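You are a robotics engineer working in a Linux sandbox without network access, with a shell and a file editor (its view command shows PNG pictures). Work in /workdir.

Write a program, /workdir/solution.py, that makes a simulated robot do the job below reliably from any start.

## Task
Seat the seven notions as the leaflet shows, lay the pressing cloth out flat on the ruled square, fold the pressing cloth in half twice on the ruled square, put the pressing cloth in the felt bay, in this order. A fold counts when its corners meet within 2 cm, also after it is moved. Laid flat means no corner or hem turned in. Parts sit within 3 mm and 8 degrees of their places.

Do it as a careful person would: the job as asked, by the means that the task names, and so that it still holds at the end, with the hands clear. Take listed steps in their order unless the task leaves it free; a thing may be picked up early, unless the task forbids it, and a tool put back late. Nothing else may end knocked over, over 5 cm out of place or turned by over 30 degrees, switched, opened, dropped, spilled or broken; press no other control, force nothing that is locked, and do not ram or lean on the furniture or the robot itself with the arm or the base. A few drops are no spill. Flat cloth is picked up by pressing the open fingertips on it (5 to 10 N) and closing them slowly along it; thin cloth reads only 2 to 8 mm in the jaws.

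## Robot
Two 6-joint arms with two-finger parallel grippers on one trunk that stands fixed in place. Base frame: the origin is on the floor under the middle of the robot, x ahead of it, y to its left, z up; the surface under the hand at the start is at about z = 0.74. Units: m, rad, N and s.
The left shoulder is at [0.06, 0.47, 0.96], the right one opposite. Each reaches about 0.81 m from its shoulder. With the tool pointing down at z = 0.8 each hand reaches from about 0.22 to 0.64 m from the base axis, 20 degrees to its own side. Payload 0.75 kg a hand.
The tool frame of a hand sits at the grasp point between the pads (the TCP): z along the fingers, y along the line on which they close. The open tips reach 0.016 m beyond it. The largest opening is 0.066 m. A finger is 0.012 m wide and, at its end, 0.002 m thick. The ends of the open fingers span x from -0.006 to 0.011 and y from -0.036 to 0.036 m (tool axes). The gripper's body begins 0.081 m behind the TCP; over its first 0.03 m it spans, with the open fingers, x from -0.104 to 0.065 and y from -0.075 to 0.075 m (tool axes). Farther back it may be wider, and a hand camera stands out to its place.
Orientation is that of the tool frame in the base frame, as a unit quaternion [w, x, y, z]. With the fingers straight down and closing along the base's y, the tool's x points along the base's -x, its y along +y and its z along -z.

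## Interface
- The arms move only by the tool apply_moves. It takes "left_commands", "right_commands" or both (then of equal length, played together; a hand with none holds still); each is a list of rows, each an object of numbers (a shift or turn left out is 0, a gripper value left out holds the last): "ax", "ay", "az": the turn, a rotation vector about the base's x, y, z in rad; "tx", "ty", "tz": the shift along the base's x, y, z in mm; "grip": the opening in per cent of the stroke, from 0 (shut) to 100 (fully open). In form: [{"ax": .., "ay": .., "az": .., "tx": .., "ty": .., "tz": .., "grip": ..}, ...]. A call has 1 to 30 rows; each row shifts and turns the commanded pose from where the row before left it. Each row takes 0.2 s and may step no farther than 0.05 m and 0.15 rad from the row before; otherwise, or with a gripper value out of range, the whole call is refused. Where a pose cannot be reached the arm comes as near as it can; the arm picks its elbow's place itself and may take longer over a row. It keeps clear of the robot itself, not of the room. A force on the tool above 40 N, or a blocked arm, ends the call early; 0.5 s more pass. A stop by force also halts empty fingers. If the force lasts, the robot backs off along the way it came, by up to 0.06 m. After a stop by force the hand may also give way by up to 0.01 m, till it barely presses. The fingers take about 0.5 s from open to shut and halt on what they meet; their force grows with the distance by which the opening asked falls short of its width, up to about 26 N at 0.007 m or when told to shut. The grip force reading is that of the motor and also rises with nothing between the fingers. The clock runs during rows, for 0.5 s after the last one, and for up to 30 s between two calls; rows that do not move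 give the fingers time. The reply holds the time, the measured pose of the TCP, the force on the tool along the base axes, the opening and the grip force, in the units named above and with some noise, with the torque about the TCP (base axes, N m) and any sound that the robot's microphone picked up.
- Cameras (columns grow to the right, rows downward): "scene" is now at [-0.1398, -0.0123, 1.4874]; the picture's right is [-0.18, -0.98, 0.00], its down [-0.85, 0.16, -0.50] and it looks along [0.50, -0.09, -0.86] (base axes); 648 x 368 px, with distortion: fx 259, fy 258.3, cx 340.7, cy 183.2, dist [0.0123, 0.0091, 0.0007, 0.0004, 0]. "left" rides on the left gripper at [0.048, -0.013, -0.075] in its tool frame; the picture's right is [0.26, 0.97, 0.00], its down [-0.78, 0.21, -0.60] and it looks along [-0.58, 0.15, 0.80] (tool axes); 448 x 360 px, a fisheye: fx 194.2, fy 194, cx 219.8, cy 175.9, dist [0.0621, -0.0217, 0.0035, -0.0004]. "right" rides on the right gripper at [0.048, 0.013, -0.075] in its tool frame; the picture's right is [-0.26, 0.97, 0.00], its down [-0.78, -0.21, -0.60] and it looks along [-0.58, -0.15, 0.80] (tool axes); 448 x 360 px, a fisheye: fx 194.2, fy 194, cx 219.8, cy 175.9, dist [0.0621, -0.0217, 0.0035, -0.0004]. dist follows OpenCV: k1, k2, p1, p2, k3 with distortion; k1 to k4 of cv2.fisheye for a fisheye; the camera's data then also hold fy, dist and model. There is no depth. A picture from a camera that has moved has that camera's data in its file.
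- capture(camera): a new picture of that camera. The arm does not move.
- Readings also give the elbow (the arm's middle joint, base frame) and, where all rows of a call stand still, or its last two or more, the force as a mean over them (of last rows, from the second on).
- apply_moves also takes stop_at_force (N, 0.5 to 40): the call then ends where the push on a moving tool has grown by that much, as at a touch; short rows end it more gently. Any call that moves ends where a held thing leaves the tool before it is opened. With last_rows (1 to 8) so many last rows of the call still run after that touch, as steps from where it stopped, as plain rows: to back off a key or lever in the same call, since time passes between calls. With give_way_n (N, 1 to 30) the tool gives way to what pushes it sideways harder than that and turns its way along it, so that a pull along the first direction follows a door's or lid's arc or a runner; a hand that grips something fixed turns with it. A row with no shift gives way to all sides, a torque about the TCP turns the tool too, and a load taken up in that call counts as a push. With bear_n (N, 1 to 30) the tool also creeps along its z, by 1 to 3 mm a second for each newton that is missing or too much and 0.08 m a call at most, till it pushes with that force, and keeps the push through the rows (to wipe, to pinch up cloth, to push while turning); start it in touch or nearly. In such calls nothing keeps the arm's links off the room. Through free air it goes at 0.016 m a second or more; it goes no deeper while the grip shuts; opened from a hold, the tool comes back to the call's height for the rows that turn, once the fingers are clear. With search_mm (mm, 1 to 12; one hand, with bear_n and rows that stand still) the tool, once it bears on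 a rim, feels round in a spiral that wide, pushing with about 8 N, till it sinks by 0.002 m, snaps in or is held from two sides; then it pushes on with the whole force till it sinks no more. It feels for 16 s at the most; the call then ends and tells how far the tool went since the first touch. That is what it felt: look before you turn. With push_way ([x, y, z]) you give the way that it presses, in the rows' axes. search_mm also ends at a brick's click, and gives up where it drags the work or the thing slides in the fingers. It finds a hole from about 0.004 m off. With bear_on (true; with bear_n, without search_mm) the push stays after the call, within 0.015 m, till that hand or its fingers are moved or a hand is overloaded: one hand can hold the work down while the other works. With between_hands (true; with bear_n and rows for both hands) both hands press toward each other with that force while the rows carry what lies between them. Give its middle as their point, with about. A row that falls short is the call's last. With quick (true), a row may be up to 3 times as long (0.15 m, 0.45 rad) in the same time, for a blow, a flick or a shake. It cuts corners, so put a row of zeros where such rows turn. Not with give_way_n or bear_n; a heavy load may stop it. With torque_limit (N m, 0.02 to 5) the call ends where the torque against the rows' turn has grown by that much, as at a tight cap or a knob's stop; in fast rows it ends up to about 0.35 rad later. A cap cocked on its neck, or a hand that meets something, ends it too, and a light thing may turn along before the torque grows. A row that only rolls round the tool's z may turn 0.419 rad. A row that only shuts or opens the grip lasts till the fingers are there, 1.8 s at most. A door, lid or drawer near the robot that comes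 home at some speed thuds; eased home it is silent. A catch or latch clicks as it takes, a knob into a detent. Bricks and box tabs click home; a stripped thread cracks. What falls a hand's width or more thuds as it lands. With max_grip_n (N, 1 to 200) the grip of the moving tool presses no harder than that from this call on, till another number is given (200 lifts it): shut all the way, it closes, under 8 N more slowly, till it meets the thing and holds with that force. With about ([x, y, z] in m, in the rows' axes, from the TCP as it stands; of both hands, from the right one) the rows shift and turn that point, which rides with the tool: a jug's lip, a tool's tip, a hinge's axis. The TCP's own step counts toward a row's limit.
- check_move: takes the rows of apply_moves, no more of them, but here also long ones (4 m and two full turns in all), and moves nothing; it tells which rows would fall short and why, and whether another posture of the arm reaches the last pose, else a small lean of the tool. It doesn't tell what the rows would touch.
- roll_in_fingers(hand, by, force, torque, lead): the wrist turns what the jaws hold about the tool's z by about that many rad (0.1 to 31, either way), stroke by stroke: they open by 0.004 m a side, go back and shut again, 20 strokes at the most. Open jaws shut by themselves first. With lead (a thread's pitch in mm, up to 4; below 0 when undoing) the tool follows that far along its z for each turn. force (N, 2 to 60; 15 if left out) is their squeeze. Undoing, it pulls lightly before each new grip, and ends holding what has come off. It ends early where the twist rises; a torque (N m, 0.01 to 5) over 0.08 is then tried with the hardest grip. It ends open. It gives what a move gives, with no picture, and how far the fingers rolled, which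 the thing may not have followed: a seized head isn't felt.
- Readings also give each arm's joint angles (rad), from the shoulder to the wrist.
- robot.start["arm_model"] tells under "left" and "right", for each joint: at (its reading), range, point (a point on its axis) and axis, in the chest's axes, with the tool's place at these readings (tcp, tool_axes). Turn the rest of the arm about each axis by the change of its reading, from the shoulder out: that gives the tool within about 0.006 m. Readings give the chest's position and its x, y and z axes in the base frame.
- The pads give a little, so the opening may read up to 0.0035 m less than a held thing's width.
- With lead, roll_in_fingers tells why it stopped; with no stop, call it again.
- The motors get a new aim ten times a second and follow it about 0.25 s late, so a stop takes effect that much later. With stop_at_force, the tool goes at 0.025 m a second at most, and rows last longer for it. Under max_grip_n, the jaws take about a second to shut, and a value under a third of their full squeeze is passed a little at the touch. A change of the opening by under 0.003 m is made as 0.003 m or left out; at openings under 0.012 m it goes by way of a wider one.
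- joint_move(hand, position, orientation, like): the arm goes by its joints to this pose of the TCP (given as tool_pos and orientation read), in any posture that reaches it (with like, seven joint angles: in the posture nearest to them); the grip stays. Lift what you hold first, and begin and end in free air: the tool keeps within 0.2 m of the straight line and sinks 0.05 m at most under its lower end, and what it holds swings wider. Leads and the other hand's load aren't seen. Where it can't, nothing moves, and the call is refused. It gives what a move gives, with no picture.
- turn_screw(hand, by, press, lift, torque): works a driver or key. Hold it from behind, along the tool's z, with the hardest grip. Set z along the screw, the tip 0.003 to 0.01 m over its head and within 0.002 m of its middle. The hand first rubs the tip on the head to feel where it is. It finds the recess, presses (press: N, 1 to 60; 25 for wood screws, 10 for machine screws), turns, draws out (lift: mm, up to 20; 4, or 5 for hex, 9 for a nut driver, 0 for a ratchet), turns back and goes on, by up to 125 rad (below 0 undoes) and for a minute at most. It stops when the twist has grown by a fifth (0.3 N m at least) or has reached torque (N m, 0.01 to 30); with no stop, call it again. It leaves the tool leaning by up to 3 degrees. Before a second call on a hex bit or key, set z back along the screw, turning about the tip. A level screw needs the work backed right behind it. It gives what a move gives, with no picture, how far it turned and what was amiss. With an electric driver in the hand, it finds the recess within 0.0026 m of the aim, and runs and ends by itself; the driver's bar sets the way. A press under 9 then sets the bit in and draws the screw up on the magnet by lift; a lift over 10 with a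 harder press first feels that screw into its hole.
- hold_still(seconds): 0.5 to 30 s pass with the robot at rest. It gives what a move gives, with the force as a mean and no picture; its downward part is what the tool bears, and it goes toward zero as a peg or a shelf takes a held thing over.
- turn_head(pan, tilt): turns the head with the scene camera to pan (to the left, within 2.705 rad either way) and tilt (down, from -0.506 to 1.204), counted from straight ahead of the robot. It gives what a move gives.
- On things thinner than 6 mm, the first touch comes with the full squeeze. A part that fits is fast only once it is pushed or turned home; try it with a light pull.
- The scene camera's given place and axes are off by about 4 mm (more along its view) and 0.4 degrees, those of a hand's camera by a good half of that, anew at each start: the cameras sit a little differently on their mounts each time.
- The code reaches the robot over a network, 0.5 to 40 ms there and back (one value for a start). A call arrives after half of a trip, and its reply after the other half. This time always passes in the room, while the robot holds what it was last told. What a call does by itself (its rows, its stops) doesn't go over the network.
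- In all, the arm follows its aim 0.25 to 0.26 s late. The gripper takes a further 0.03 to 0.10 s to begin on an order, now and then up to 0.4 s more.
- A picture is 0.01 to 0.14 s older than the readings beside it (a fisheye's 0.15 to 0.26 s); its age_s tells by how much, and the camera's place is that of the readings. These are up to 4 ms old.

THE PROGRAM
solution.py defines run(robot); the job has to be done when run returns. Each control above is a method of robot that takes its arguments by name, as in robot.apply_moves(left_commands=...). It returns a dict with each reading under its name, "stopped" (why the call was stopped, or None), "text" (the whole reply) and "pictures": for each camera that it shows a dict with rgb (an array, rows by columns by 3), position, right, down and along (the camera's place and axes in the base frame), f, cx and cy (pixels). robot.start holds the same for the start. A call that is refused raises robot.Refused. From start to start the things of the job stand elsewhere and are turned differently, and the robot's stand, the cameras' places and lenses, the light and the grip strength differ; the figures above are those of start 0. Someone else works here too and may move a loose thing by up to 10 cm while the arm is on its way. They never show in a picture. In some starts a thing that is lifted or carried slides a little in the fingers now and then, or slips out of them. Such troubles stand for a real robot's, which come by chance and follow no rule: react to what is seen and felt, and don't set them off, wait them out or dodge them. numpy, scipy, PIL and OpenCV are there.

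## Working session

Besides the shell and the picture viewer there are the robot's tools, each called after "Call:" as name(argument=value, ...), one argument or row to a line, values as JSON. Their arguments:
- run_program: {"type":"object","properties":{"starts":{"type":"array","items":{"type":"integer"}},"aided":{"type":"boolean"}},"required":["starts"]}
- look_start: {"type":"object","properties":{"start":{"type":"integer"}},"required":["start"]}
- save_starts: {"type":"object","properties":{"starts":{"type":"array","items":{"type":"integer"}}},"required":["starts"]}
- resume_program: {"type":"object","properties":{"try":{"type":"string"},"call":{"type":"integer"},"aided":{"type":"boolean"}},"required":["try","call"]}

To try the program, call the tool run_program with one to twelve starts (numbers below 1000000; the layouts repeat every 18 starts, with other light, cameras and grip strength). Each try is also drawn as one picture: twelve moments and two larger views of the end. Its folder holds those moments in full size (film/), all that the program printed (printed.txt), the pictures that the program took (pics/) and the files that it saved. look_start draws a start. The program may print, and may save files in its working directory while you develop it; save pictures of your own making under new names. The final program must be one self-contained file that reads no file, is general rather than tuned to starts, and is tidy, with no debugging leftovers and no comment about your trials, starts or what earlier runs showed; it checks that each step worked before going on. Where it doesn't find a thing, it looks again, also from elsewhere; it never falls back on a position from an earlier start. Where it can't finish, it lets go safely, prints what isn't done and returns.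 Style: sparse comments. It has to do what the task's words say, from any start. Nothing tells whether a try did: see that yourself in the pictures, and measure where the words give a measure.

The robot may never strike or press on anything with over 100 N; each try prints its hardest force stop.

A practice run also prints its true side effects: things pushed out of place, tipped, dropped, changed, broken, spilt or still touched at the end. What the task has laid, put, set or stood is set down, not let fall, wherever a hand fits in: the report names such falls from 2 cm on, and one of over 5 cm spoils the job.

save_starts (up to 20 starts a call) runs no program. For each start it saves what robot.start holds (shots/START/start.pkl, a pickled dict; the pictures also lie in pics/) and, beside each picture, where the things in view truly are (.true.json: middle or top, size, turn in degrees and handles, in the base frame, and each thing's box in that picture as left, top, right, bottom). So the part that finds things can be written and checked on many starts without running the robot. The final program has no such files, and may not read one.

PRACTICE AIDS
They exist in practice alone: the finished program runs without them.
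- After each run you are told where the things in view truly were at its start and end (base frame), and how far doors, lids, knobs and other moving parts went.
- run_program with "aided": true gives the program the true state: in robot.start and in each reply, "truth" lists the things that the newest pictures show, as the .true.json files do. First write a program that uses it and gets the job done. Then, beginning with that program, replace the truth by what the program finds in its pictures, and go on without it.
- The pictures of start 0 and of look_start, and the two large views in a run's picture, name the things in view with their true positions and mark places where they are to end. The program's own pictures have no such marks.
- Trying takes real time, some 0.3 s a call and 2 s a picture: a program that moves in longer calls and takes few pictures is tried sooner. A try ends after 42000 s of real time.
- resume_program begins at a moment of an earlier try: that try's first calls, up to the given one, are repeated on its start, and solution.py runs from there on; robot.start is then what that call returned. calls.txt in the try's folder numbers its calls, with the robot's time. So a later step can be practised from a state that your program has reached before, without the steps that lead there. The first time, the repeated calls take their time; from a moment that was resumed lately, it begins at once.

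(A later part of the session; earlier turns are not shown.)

```bash
cd /workdir && wc -l src/*.py && cat src/h_fold.py
```

```text
   271 src/a_geometry.py
   308 src/b_robot.py
   144 src/c_mat.py
   213 src/d_cloth_sight.py
   126 src/e_tray_sight.py
   147 src/f_notion_sight.py
   396 src/f_notions.py
   456 src/g_cloth.py
   308 src/h_fold.py
   107 src/i_job.py
  2476 total
TWO_LAYERS = 0.0005


class Crease:
    """Pinches up both ends of the middle line, lets the halves hang together and lays them down trailing."""

    WIDTH = 0.035
    DROP = 0.138

    def __init__(self, rig, left, right):
        self.rig = rig
        self.along = unit(at_height(right - left, 0))
        self.ahead = np.cross(UP, self.along)
        self.ends = {rig.left: at_height(left, TABLE), rig.right: at_height(right, TABLE)}
        self.finish = (rig.mat([max(0.285 - rig.mat.p[0], -0.125), 0, 0]) - (left + right) / 2) @ self.ahead
        self.start = (rig.mat([0.155, 0, 0]) - (left + right) / 2) @ self.ahead
        for least in np.arange(0.1, 0.7, 0.03):
            self.poses = {arm: self.astride(arm, least) for arm in rig.arms}
            if apart(*self.poses.values(), OPENING) > 0.02:
                break

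    def astride(self, arm, least):
        inward = arm.side * self.along
        poses = [touching(self.ends[arm] + 0.016 * inward, bearing(inward), lean) for lean in np.arange(least, 0.72, 0.03)]
        return next((pose for pose in poses if arm.reaches(pose, REACH)), poses[-1])

    def at(self, x, z, back=0.0):
        poses = {}
        for arm, pose in self.poses.items():
            tip = pose([0, 0, TIP]) + self.ahead * x + UP * z - arm.side * self.along * 0.002
            yaw, lean = yaw_and_lean(pose.R)
            for more in np.arange(0, 0.5, 0.02):
                R = tool_axes(yaw, lean + (more * heading(arm.outward(tip)) + back * self.ahead)[:2])
                poses[arm] = Pose(tip - R @ [0, 0, TIP], R)
                if arm.reaches(poses[arm]):
                    break
        return poses

    def carry(self, *stations):
        poses = [self.at(*station) for station in stations]
        return self.rig.move({arm: [station[arm] for station in poses] for arm in self.poses}, 0.012)

    def take(self):
        gather(self.rig, self.poses, self.WIDTH, 6.0)
        return self.carry((0, 0.03)) and all(map(holds_cloth, self.poses))

    def lay(self):
        rig, drop = self.rig, self.DROP
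        if not self.carry((0, drop + 0.02), (self.start, drop + 0.025, 0.38)):
            return False
        rig.pause(1.0)
        path = [(0.0, drop + 0.007), (0.4, drop - 0.011), (0.55, drop - 0.027), (0.71, 0.6 * drop), (0.86, 0.33 * drop),
                (0.96, 0.018), (1.0, 0.012)]
        done = self.carry(*[(self.start + (self.finish - self.start) * t, z, np.interp(t, [0.5, 1], [0.38, 0.2])) for t, z in path])
        rig.let_go(rig.arms, 0.03, 5)
        rig.move({arm: [arm.pose.shifted(UP * z - self.ahead * 0.012) for z in (0.04, 0.1)] for arm in rig.arms}, 0.015)
        return done


def first_fold(rig, whole):
    corners = whole.sheet()
    crease = Crease(rig, (corners[0].p + corners[3].p) / 2, (corners[1].p + corners[2].p) / 2)
    hover(rig, crease.poses)
    ends = []
    for arm, guess in crease.ends.items():
        close, inward = close_map(rig, arm), arm.side * crease.along
        cloth = close if close.view.sure and close.hem_near(guess, inward) is not None else whole
        hem = cloth.hem_near(guess, inward)
        if hem is None:
            return False
        ends.append(cloth.band_edge(hem, inward, whole.blue_side(crease.ahead)))
    crease = Crease(rig, *ends)
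    rig.folded_side = -crease.ahead
    return crease.take() and crease.lay()


def strip_place(rig):
    return rig.mat * flat_pose(max(0.412 - rig.mat.p[0], -0.015), 0.04 + rig.cloth_y, 0, 0)


def turn_strip(rig, cloth):
    """Turns the once folded cloth a quarter turn under two fingertips, so that its fold lies on the left."""
    corners = cloth.sheet()
    centre, goal = middle_of(corners), strip_place(rig).p
    angle = wrap(bearing(rig.mat.R[:, 0]) - bearing(corners[0].p + corners[3].p - corners[1].p - corners[2].p))
    paths = {}
    for arm, corner, middle in zip(rig.arms, corners, (0.6, 0.2)):
        spot = at_height(corner.p + np.array([0.04, 0.035]) @ corner.hems[::-arm.side], TABLE)
        paths[arm] = [fingertip(arm, centre + (goal - centre) * min(1, 1.6 * t)
                                + turn(UP * angle * t) @ (spot - centre) * (1 + 0.02 * min(1, 4 * t)),
                                arm.outward(spot) + angle * (t - middle)) for t in np.linspace(0, 1, 28)]
    rig.folded_side = rig.mat.R[:, 1]
    return draw_along(rig, paths)


def pinch_edge(rig, spots, bite, shut, lean, load, thickness):
    """Closes on hems from outside while the finger on the cloth stays put, which keeps the layers together.

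    spots gives each hand its point on the hem, the direction into the cloth and its yaw. The hand tilts by the
    thickness of the layers, so that the outer finger skims the mat, and less if that finger sticks.
    """
    def at(arm, width):
        p, inward, yaw = spots[arm]
        p = at_height(p, TABLE + thickness / 2) + inward * (bite + 0.004 * (1 - width / OPENING) - width / 2)
        tilt = turn(np.cross(inward, UP) * thickness / max(width, 0.02))
        return Pose(p - tilt @ p, tilt) * touching(p, yaw, lean)

    poses = {arm: at(arm, OPENING) for arm in spots}
    hover(rig, poses)
    for arm in spots:
        look_on_mat(rig, arm)
    if not press(rig, poses, dict.fromkeys(spots, OPENING), load):
        return False
    for _ in range(4):
        width = max(arm.width for arm in spots)
        widths = np.linspace(width, shut, int(abs(width - shut) / 0.004) + 2)[1:]
        if rig.play({arm: [at(arm, width) for width in widths] for arm in spots}, dict.fromkeys(spots, widths), load, stop_at_force=20):
            return True
        thickness -= 0.001
    return False


def look_down(rig, p, ahead, height=0.001):
    """The cloth round p as the right camera shows it from above."""
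    rig.make_way(rig.right)
    spot = at_height(p, TABLE + 0.06) - ahead * np.clip(p[0] - 0.46, 0, 0.06)
    hover(rig, {rig.right: fingertip(rig.right, spot, bearing(ahead))})
    return close_map(rig, rig.right, height)


def loose_corner(rig, p, inward, height=0.001):
    """Where the corners on the strip's right side lie, seen from close by; inward runs along the strip."""
    ahead = inward * np.sign(inward @ rig.mat.R[:, 0])
    cloth, left = look_down(rig, p, ahead, height), np.cross(UP, ahead)
    for way, along in ((left, 0.025 * inward), (inward, 0.016 * left)):
        hem = cloth.hem_near(p + along, way, 0.011)
        p = p if hem is None else hem - along
    return at_height(p, TABLE)


class SideGrip:
    """Hands that point in from their own sides and take cloth by its faces, with one finger under it."""

    LEANS = {"left": 1.0, "right": 1.08}
    SHUT_LEAN = 0.82

    def __init__(self, rig, arms, ahead):
        self.rig, self.ahead = rig, ahead
        self.inward = {arm: arm.side * np.cross(ahead, UP) for arm in arms}

    def leaning(self, arm, tip, lean, width=0.0, page=0.0, swing=0.0):
        """The pose with the lower fingertip at tip, rolled over by the angle page and swung ahead."""
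        R = turn(UP * arm.side * swing) @ tool_axes(bearing(self.ahead) + arm.side * page, lean * self.inward[arm][:2])
        return Pose(tip + R[:, 1] * np.sign(R[2, 1]) * width / 2 - R @ [0, 0, TIP], R)

    def under(self, edges, depth, z, width=OPENING):
        return {arm: self.leaning(arm, edges[arm] + depth * way + UP * z,
                                  np.interp(width, [0.01, OPENING], [self.SHUT_LEAN, self.LEANS[arm.name]]), width)
                for arm, way in self.inward.items()}

    def scoop(self, edges, entry):
        rig, widths = self.rig, np.linspace(OPENING, 0, 15)[1:]
        rig.move(self.under(edges, -0.016, 0.009), 0.02)
        rig.settle(self.under(edges, -0.01, entry[0][1] + 0.0005), 0.001)
        for depth, z in entry:
            rig.move(self.under(edges, depth, z), 0.003)
        rig.settle(self.under(edges, depth, z), 0.003)
        poses = [self.under(edges, depth, z + (OPENING - width) * 0.1, width) for width in widths]
        rig.play({arm: [pose[arm] for pose in poses] for arm in edges}, dict.fromkeys(edges, widths))
        rig.grip(dict.fromkeys(edges, 0.0))

    def give_up(self):
        self.rig.let_go(self.inward, 0.016, 2)
        self.rig.move({arm: [arm.pose.shifted(UP * z - way * out) for out, z in ((0.035, 0.004), (0.04, 0.07))]
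                       for arm, way in self.inward.items()}, 0.008)


class Page(SideGrip):
    """Takes the near end of the strip from both sides and turns it onto the far end."""

    FROM_END = 0.0175
    ENTRY = [(0.003, 0.003), (0.009, 0.003), (0.009, 0.008), (0.018, 0.0035)]
    ARCH = 0.024

    def raise_end(self, near):
        """Arches the end, which then stays clear of the mat."""
        rig = self.rig
        spots = {arm: (near[arm] + 0.014 * way, self.ahead, bearing(way)) for arm, way in self.inward.items()}
        pinch_edge(rig, spots, 0.057, self.ARCH, 0.55, 4.0, TWO_LAYERS)
        rig.move({arm: arm.pose.shifted(UP * 0.004) for arm in rig.arms}, 0.004)
        rig.let_go(rig.arms, self.ARCH + 0.02, 2)
        lift(rig, *rig.arms)

    def take(self, near):
        edges = {arm: p + (0.014 + self.FROM_END) * self.ahead for arm, p in near.items()}
        hover(self.rig, self.under(edges, -0.02, 0))
        for arm, way in self.inward.items():
            tip = close_map(self.rig, arm).outermost(edges[arm] - self.FROM_END * self.ahead, unit(2 * self.ahead + way), 0.04)
            if tip is None:
                return False
            edges[arm] = at_height(tip - 0.003 * way, TABLE) + self.FROM_END * self.ahead
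        self.scoop(edges, self.ENTRY)
        return True

    def is_held(self):
        """Whether the left hand has the fold and the right one two flat layers, neither fewer nor a bunch."""
        return 0.0016 < self.rig.left.width < 0.012 and 0.0016 < self.rig.right.width < 0.004

    def landing(self, before, near, far):
        """Draws the strip taut and gives the points at which the fingertips must land."""
        rig, ahead = self.rig, self.ahead
        pulled, ends = {}, {}
        for arm, way in self.inward.items():
            tip = at_height(tip_of(arm), TABLE + 0.009)
            pulled[arm] = self.leaning(arm, tip - ahead * min((tip - near[arm]) @ ahead - 0.008, tip[0] - 0.27), self.SHUT_LEAN)
        rig.move(pulled, 0.004)
        rig.pause()
        after = ClothMap(rig.scene(), rig.mat, free=rig.free)
        for arm, way in self.inward.items():
            tip, shift = at_height(tip_of(arm), TABLE), after.shift_since(before, far[arm] + 0.03 * (way - ahead))
            hem = after.hem_near(tip + 0.06 * ahead - 0.015 * way, way)
            depth = 0.015 if hem is None else np.clip((tip - hem) @ way - 0.004, 0.01, 0.02)
            ends[arm] = far[arm] + shift + depth * way - ahead * (self.FROM_END - 0.002)
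        return ends

    def arc(self, arm, end, swing, roll):
        start, pages = at_height(tip_of(arm), TABLE) + 0.002 * self.inward[arm], np.linspace(0, np.pi, 50)[1:]
        return [self.leaning(arm, start + (end - start) * t + UP * (0.012 * (1 - t) + 0.088 * np.sin(page)),
                             self.SHUT_LEAN + 0.13 * t + 0.3 * np.sin(page), 0, roll * page / np.pi, swing * t ** 2)
                for page, t in zip(pages, (1 - np.cos(pages)) / 2)]

    def turn_onto(self, ends):
        rig, paths, releases = self.rig, {}, {}
        widths = np.linspace(0, 0.016, 4)[1:]
        excess = length(ends[rig.left] - ends[rig.right]) - length(tip_of(rig.left) - tip_of(rig.right)) + 0.004
        for arm, share, height in zip(rig.arms, (0.85, 0.15), (0.018, 0.013)):
            end = ends[arm] + share * max(excess, 0) * self.inward[arm] + UP * height
            swing = next((swing for swing in np.arange(0, 0.8, 0.05)
                          if arm.reaches(self.leaning(arm, end, 0.95, 0, np.pi, swing), REACH)), 0.8)
            q = arm.q
            for pose in self.arc(arm, end, swing, np.pi)[::4]:
                q = arm.solve(pose, q)
            roll = np.pi - max(0, abs(q[-1]) + 0.12 - arm.limits[-1, 1])
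            paths[arm] = self.arc(arm, end, swing, roll)
            releases[arm] = [self.leaning(arm, end, 0.95, width, roll, swing) for width in widths]
        done = rig.play(paths) and all(map(holds_cloth, rig.arms))
        rig.settle({arm: path[-1] for arm, path in paths.items()}, 0.002, 2)
        rig.play(releases, dict.fromkeys(rig.arms, widths))
        rig.let_go(rig.arms, widths[-1], 1)
        rig.move({arm: [path[-1].shifted(shift) for shift in (0.03 * back + UP * 0.003, 0.04 * back + UP * 0.08)]
                  for arm, path in releases.items() for back in [-unit(at_height(arm.pose.R[:, 2], 0))]}, 0.008)
        rig.play({arm: [arm.true(arm.q * [1, 1, 1, 1, 1, 1 - t]) for t in np.linspace(0, 0.8, 18)] for arm in rig.arms})
        return done


def second_fold(rig, cloth):
    for _ in range(2):
        if square_up(rig, cloth, strip_place(rig), [(-0.105, 0.04), (0.105, -0.02)], 0.02, 0.06):
            cloth = survey(rig)
            if not lies_as(cloth, TURNED_STRIP):
                return False
    corners = cloth.sheet()
    ahead = lengthwise(corners)
    page = Page(rig, rig.arms, ahead)
    far = {rig.left: at_height(corners[3].p, TABLE), rig.right: loose_corner(rig, corners[2].p, -ahead)}
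    near = {rig.left: at_height(corners[0].p, TABLE), rig.right: loose_corner(rig, corners[1].p, ahead)}
    page.raise_end(near)
    if not page.take(near):
        return False
    ends = page.landing(cloth, near, far)
    if page.is_held():
        rig.folded_side = -ahead
        return page.turn_onto(ends)
    page.give_up()
    return False


def draw_taut(rig, cloth):
    """Holds the folded cloth down at its closed corner and strokes the layers toward the loose one."""
    def at(arm, p):
        R = tool_axes(0.0, [0.15, -0.55 * arm.side])
        return Pose(at_height(p, TABLE + 0.004) - R @ [0, 0, TIP], R)

    closed, loose = (corner.p for corner in cloth.sheet()[::2])
    way, done = unit(loose - closed), True
    starts = {rig.left: at(rig.left, closed + 0.03 * way), rig.right: at(rig.right, loose - 0.06 * way)}
    hover(rig, starts, 0.0)
    for arm, load in zip(rig.arms, (7.0, 2.0)):
        done = done and press(rig, {arm: starts[arm]}, {arm: 0.0}, load)
    if done:
        rig.play({rig.right: [at(rig.right, loose - d * way) for d in np.arange(0.056, 0.018, -0.004)]}, loads=2.0)
    lift(rig, *rig.arms)


def slide_folded(rig, start, end, angle=0.0):
    """Slides folded cloth under the right hand's open fingers and then turns it."""
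    def at(p, yaw):
        poses = [touching(at_height(p, TABLE + 0.002), yaw, lean) for lean in np.arange(0, 0.75, 0.01)]
        return next((pose for pose in poses if arm.reaches(pose, REACH - 0.008)), poses[-1])

    arm = rig.right
    yaw, end = arm.outward(start), at_height(end, TABLE + 0.002)
    path = [at(p, yaw) for p in np.linspace(start, end, int(length(end - start) / 0.007) + 2)]
    path += [touching(end, yaw + angle * t, 0) for t in np.linspace(0, 1, int(abs(angle) / 0.08) + 1)[1:]]
    hover(rig, {arm: path[0]})
    done = press(rig, {arm: path[0]}, {arm: OPENING}) and rig.play({arm: path}, loads=6.0)
    lift(rig, arm)
    return done
```

```bash
cd /workdir && cat src/i_job.py && cat e75.py && cat p.sh && cat e70.py
```

```text
WHOLE, STRIP, TURNED_STRIP, QUARTER = (1, 1), (1, 0.5), (0.5, 1), (0.5, 0.5)


def lies_as(cloth, shape, leeway=1):
    """Whether the cloth is a rectangle with these parts of its width across and along the ruled square."""
    corners = cloth.sheet()
    return (corners is not None and abs(cloth.area / (np.prod(shape) * CLOTH ** 2) - 0.99) < 0.13 * leeway
            and np.abs(sides_of(corners) - CLOTH * np.array(shape * 2)).max() < 0.035 * leeway)


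def reshape(rig, cloth, step, before, after):
    """The cloth once the step has given it its new shape; None if it has lost the old one instead."""
    for _ in range(5):
        if cloth is None or not lies_as(cloth, before):
            break
        if not step(rig, cloth):
            put_down(rig)
        cloth = survey(rig)
        if lies_as(cloth, after):
            return cloth
    return None


def spread_and_fold(rig):
    cloth = smooth(rig) if hang_and_lay(rig) else None
    cloth = reshape(rig, cloth, first_fold, WHOLE, STRIP)
    cloth = reshape(rig, cloth, turn_strip, STRIP, TURNED_STRIP)
    return reshape(rig, cloth, second_fold, TURNED_STRIP, QUARTER)


def take_by_fold(rig, cloth):
    """Takes all four layers at the middle of the fold, which lies on the right."""
    arm, corners = rig.right, cloth.sheet()
    grip = SideGrip(rig, [arm], lengthwise(corners))
    edge, left = at_height(0.495 * corners[1].p + 0.505 * corners[2].p, TABLE), grip.inward[arm]
    hover(rig, grip.under({arm: edge}, -0.02, 0))
    seen = close_map(rig, arm, 0.006).outermost(edge - 0.025 * grip.ahead, left, 0.02)
    if seen is None or abs((seen - edge) @ left) > 0.016:
        return False
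    grip.scoop({arm: edge + left * ((seen - edge) @ left)}, [(0.006, 0.002), (0.012, 0.002), (0.019, 0.003)])
    if arm.width < 0.002:
        grip.give_up()
        return False
    return True


def lay_in_bay(rig):
    """Draws the cloth by its fold over the wall of the bay, so that the loose corners trail and stay flat."""
    def at(y, z, width=0.0):
        return grip.leaning(arm, rig.tray(BAY + [-0.004, y, z]), 0.76, width)

    arm, left = rig.right, rig.tray.R[:, 1]
    grip, widths = SideGrip(rig, [arm], rig.tray.R[:, 0]), np.linspace(0, 0.016, 4)[1:]
    rig.move({arm: [arm.pose.shifted(UP * 0.025 - 0.01 * left), at(0.19, 0.06), at(0.08, 0.06), at(0, 0.05), at(-0.05, 0.035),
                    at(-0.045, 0.009)]}, 0.009)
    rig.play({arm: [at(-0.045, 0.009, width) for width in widths]}, {arm: widths})
    rig.let_go([arm], widths[-1], 1)
    rig.move({arm: [arm.pose.shifted(UP * 0.015 - 0.02 * left), arm.pose.shifted(UP * 0.08 - 0.06 * left)]}, 0.008)


def lies_in_bay(rig):
    checks = find_checks(survey(rig).view, rig.mat)
    return checks is not None and (np.abs(rig.tray.local(checks) - BAY)[:, :2] < BAY_SIZE / 2).all()


def stow(rig, cloth, notions):
    draw_taut(rig, cloth)
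    for _ in range(6):
        cloth = survey(rig)
        if not lies_as(cloth, QUARTER, 2):
            break
        corners = cloth.sheet()
        fold = bearing(rig.folded_side) + wrap(bearing(lengthwise(corners)) - bearing(rig.folded_side), np.pi / 2)
        angle = wrap(bearing(-rig.tray.R[:, 1]) - fold)
        goal = rig.mat([min(0.425 - rig.mat.p[0], 0.02), rig.cloth_y + 0.035, 0])
        if abs(angle) > 0.3 or length(middle_of(corners) - goal) > 0.035:
            slide_folded(rig, middle_of(corners), goal, angle + np.clip(angle / 2, -0.3, 0.3))
            rig.folded_side = -rig.tray.R[:, 1]
            continue
        find_tray(rig, notions)
        if take_by_fold(rig, cloth):
            lay_in_bay(rig)
            if lies_in_bay(rig):
                return True
    return False


def run(robot):
    rig, left_to_do = Rig(robot), "seating the notions, folding the cloth and stowing it"
    try:
        rig.park(*rig.arms)
        calibrate_scene(rig)
        for arm in rig.arms[::-1]:
            rig.make_way(arm)
            calibrate_arm(rig, arm)
        notions = seat_notions(rig)
        left_to_do = "folding the cloth and stowing it"
        make_room(rig, notions)
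        for _ in range(12):
            cloth = spread_and_fold(rig)
            if cloth is not None and stow(rig, cloth, notions):
                return
        raise Failed("no attempt left the cloth folded in the bay")
    except (Failed, robot.Refused) as trouble:
        put_down(rig)
        rig.park(*rig.arms)
        print(f"Not done: {left_to_do} ({trouble}).")
def offs(tag):
    _scene(RIG); C=1e3*RIG.mat.local(own(RIG)); f=lambda d:','.join(str(int(round(x))) for x in d)
    print(SPY.n,tag,'c2-c3',f(C[2]-C[3]),'c3-tip',f(C[3]-1e3*RIG.mat.local(tip_of(RIG.right))),'c3-c0',f(C[3]-C[0]),'c1-c0',f(C[1]-C[0]),'tipz',round(1e3*(tip_of(RIG.right)[2]-TABLE)),'w',round(1e3*RIG.right.width,1))
_pl=Rig.play; LOUD=[0]
def pl(s,*a,**k):
    r=_pl(s,*a,**k)
    if LOUD[0]: offs(sys._getframe(1).f_code.co_name)
    return r
Rig.play=pl
_sc=SideGrip.scoop
def sc(s,*a): LOUD[0]=Q.get('loud',1); _sc(s,*a); offs('shut'); LOUD[0]=1
SideGrip.scoop=sc
def body(robot):
    exec(Q.get('do',''),globals())
    rig,L,R=resume(robot)
    second_fold(rig,survey(rig)); LOUD[0]=0; survey(rig); offs('end'); mark(rig,'f2')
#!/bin/bash
# p.sh eN.py RUN 'params'
cd /workdir; (echo "$3"; cat $1) > ep.py; ./x.sh ep.py $2
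def corners_mm():
    return (1e3*(np.array(SPY.truth['pressing cloth']['own_corners'])-SPY.truth['ruled square']['top'])).round().astype(int)
def note(tag,ok=True):
    mark(RIG,tag)
    if 'pressing cloth' not in SPY.truth: BRIEF2.append(f"{SPY.n} {tag}{'' if ok else ' NO'}"); return
    T=corners_mm(); g=sorted(int(length(a-b)) for a,b in itertools.combinations(T,2) if length(a-b)<100); g=g[-1:] if len(g)>2 else g
    print('   ',T.tolist(),'top',round(1e3*(SPY.truth['pressing cloth']['top_z']-TABLE)),g)
    BRIEF2.append(f"{SPY.n} {tag}{'' if ok else ' NO'} {g or SPY.truth['pressing cloth']['lies_open']}")
def wrap_fn(name,f,cls=None):
    o=getattr(cls,name) if cls else globals()[name]
    def g(*a,**k):
        r=o(*a,**k); f(r,*a); return r
    setattr(cls,name,g) if cls else globals().__setitem__(name,g)
LAST={}
def say(name,f=lambda r:r,cls=None): wrap_fn(name,lambda r,*a:print(SPY.n,name,None if r is None else f(r),[round(1e3*x.width,1) for x in RIG.arms]),cls)
def shape():
    c=LAST['cloth']; C=c.sheet(); [d for d in LOG if not d['fisheye']][-1]['tag']='state'; print('    area',round(c.area/0.09,3),round(c.enclosed,2),C and round(1e3*c.dent(C)),C and [(mm(k.p)[:2],round(1e3*k.short)) for k in C])
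wrap_fn('survey',lambda r,*a:LAST.update(cloth=r))
def diags(r,rig,c,*a):
    C=c.sheet(); T=corners_mm() if 'pressing cloth' in SPY.truth else np.zeros((4,3)); print('   diags seen',[round(1e3*length(C[a].p-C[b].p)) for a,b in((3,1),(0,2))],'true',length((T[:2]-T[2:])[:,:2]).round(),length((T-np.roll(T,-1,0))[:,:2]).round())
wrap_fn('square_up',diags)
def told(r,c,sh,lee=1):
    if LAST.get('told') is not c and sh!=WHOLE: LAST['told']=c; note({STRIP:'f1',TURNED_STRIP:'turn',QUARTER:'f2' if lee==1 else 'q'}[sh],r); shape()
    elif not r: print('   not',sh)
wrap_fn('lies_as',told)
wrap_fn('smooth',lambda r,*a:(note('flat',r is not None),shape()))
wrap_fn('hang_and_lay',lambda r,*a:r or note('hang',False))
wrap_fn('stow',lambda r,*a:(note('stowed',r),LOG[-1].update(tag='state laid')))
wrap_fn('make_room',lambda r,*a:'STATE' in globals() or note('seated'))
for n in 'sweep_out pinch_edge lay_out release_cloth shift_corner shift_cloth take_two_corners first_fold second_fold take_by_fold square_up shake_out put_down'.split(): say(n)
say('loose_corner',lambda p:mm(p)[:2]); say('close_look',lambda c:(mm(c.p)[:2],round(1e3*c.short),round(1e6*c.missing)))
wrap_fn('choose_pair',lambda *a:LOG[-1].update(tag='state pair'))
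say('choose_pair',lambda r:([(mm(c.p)[:2],c.blue,float(round(c.misfit,2))) for c in r[:2]],r[2]))
say('landing',lambda e:([mm(tip_of(x)) for x in RIG.arms],[mm(p)[:2] for p in e.values()],'pressing cloth' in SPY.truth and corners_mm().tolist()),Page)
say('take',cls=Page); say('take',cls=Crease)
_dt=draw_taut
def draw_taut(rig,cloth):
    if Q.get('taut'): _dt(rig,cloth)
wrap_fn('landing',lambda *a:keep('held page',RIG.look(RIG.right),spot=tip_of(RIG.right)),Page)
def body(robot):
    try: chain(robot)
    finally:
        if Q.get('brief'): BRIEF.append(' | '.join(BRIEF2))
def chain(robot):
    exec(Q.get('do',''),globals())
    if 'STATE' not in globals() and not Q.get('cloth'):
        n=[0]
        def limit(*a):
            n[0]+=1
            if n[0]>Q.get('rounds',2): raise Failed('dev limit')
            return _saf(*a)
        _saf=spread_and_fold; globals()['spread_and_fold']=limit
        return real_run(robot)
    global NOTIONS
    if Q.get('cloth'):
        rig,L,R=begin(robot); NOTIONS=the_notions(); find_tray(rig,NOTIONS); make_room(rig,NOTIONS)
    else: rig,L,R=resume(robot)
    if Q.get('k'): rig.folded_side=np.array(Q['k'],float)
    S=Q.get('first',0); cloth=None
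    if S:
        steps=[(first_fold,WHOLE,STRIP),(turn_strip,STRIP,TURNED_STRIP),(second_fold,TURNED_STRIP,QUARTER)]
        cloth=smooth(rig) if S==1 else survey(rig)
        for step in steps[max(S-2,0):Q.get('last',9)-1]: cloth=reshape(rig,cloth,*step)
        if Q.get('last',9)<5 or (cloth is not None and stow(rig,cloth,NOTIONS)): return
    for k in range(Q.get('rounds',3 if S==0 else 0)):
        if Q.get('last')==1:
            if hang_and_lay(rig) and smooth(rig): return
            continue
        cloth=spread_and_fold(rig)
        if cloth is not None and stow(rig,cloth,NOTIONS): return
```

Call:
resume_program(
  try="198_start66",
  call=164,
  aided=true,
)

```text
start 66: the program ran to its end; ended at 406 s after 73 calls; force stops 0; side effects: none; picture: runs/208_start66/film.png
truly, at the start (base frame, m): blue cotton reel middle [0.375, 0.069, 0.764], turned -90.0 degrees; red cotton reel middle [0.365, 0.268, 0.764], turned -70.0 degrees; black cotton reel middle [0.375, 0.197, 0.764], turned -90.0 degrees; tailors thimble middle [0.325, 0.063, 0.755], turned -112.0 degrees; round tape measure middle [0.258, 0.258, 0.755], turned -13.0 degrees; little pincushion middle [0.294, 0.141, 0.763], turned 36.0 degrees; chalk pen middle [0.43, 0.063, 0.772], turned 117.0 degrees; pressing cloth middle [0.52, 0.241, 0.756], its own corners [[0.473, 0.346, 0.741], [0.46, 0.2, 0.74], [0.578, 0.187, 0.741], [0.589, 0.336, 0.741]], 30% lying open; ruled square top [0.4, -0.18, 0.74], turned -90.0 degrees; felt bay top [0.475, -0.515, 0.748], turned -90.0 degrees; pink notions tray middle [0.325, 0.165, 0.746], turned -90.0 degrees; patched orange t-shirt middle [0.756, 0.221, 0.778], its own corners (two of the hem, then the upper outer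 ends) [[0.786, 0.198, 0.745], [0.728, 0.209, 0.745], [0.661, 0.188, 0.745], [0.806, 0.264, 0.745]], the middle of its top edge [0.721, 0.225, 0.804], 17% lying open; mending basket middle [0.745, 0.215, 0.767], turned -90.0 degrees; leaflet middle [0.705, -0.216, 0.873], turned -88.0 degrees
truly, at the end (base frame, m): blue cotton reel middle [0.375, 0.068, 0.764], turned -90.0 degrees; red cotton reel middle [0.365, 0.267, 0.764], turned -70.0 degrees; black cotton reel middle [0.375, 0.196, 0.764], turned -90.0 degrees; tailors thimble middle [0.324, 0.062, 0.755], turned -112.0 degrees; round tape measure middle [0.258, 0.258, 0.755], turned -14.0 degrees; little pincushion middle [0.294, 0.14, 0.763], turned 36.0 degrees; chalk pen middle [0.463, 0.061, 0.748], turned 95.0 degrees; pressing cloth middle [0.487, -0.137, 0.744], its own corners [[0.56, -0.209, 0.745], [0.553, -0.205, 0.741], [0.561, -0.207, 0.746], [0.561, -0.207, 0.745]], 28% lying open; ruled square top [0.4, -0.18, 0.74], turned -90.0 degrees; felt bay top [0.475, -0.515, 0.748], turned -90.0 degrees; wooden fitting tray middle [0.41, -0.515, 0.758], turned -90.0 degrees; pink notions tray middle [0.325, 0.164, 0.746], turned -90.0 degrees
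state at 315.5 315.5
31 move c2-c3 0,0,-1 c3-tip -24,1,-37 c3-c0 -294,6,-10 c1-c0 -6,5,-11 tipz 39 w 65.9
33 move c2-c3 0,0,-1 c3-tip -22,-5,-32 c3-c0 -294,6,-10 c1-c0 -6,5,-11 tipz 34 w 65.9
35 move c2-c3 0,0,-1 c3-tip -20,-5,-31 c3-c0 -294,6,-10 c1-c0 -6,5,-11 tipz 33 w 65.9
37 move c2-c3 0,0,-1 c3-tip -19,-4,-30 c3-c0 -294,6,-10 c1-c0 -6,5,-11 tipz 32 w 65.9
39 move c2-c3 0,-1,-1 c3-tip -21,-15,-29 c3-c0 -294,7,-9 c1-c0 -6,5,-11 tipz 32 w 65.9
41 move c2-c3 -1,-2,-1 c3-tip -20,-15,-30 c3-c0 -293,12,-10 c1-c0 -6,5,-11 tipz 32 w 65.9
43 move c2-c3 0,-2,0 c3-tip -20,-13,-28 c3-c0 -297,17,-4 c1-c0 -6,5,-11 tipz 36 w 65.9
45 move c2-c3 -2,5,-3 c3-tip -19,-30,-21 c3-c0 -294,9,0 c1-c0 -6,5,-11 tipz 33 w 65.9
47 move c2-c3 -1,5,-2 c3-tip -19,-30,-22 c3-c0 -294,9,-1 c1-c0 -6,5,-11 tipz 33 w 65.9
49 scoop c2-c3 -2,3,-4 c3-tip -17,-16,15 c3-c0 -294,11,14 c1-c0 -6,5,-11 tipz 11 w 1.9
51 shut c2-c3 -2,3,-4 c3-tip -17,-16,15 c3-c0 -294,11,14 c1-c0 -6,5,-11 tipz 11 w 1.9
53 move c2-c3 -2,2,-4 c3-tip -18,-16,15 c3-c0 -297,10,13 c1-c0 -5,5,-11 tipz 10 w 1.9
58 turn_onto c2-c3 9,9,0 c3-tip 12,-19,13 c3-c0 -6,6,14 c1-c0 -6,5,-9 tipz 11 w 1.9
60 move c2-c3 9,8,1 c3-tip 12,-19,13 c3-c0 -6,6,14 c1-c0 -6,4,-9 tipz 11 w 1.9
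62 move c2-c3 9,9,1 c3-tip 12,-19,13 c3-c0 -6,6,14 c1-c0 -6,4,-9 tipz 11 w 1.9
64 turn_onto c2-c3 1,2,6 c3-tip 20,-21,2 c3-c0 0,6,8 c1-c0 -7,5,-7 tipz 14 w 16.2
67 move c2-c3 0,0,1 c3-tip 19,15,-96 c3-c0 1,2,0 c1-c0 -7,4,-4 tipz 101 w 16.2
69 turn_onto c2-c3 0,0,1 c3-tip 25,14,-108 c3-c0 1,2,0 c1-c0 -7,4,-4 tipz 113 w 16.2
73 end c2-c3 0,0,1 c3-tip 226,293,-263 c3-c0 1,2,0 c1-c0 -7,4,-4 tipz 268 w 16.2
== call 73 t 406.1 f2
```

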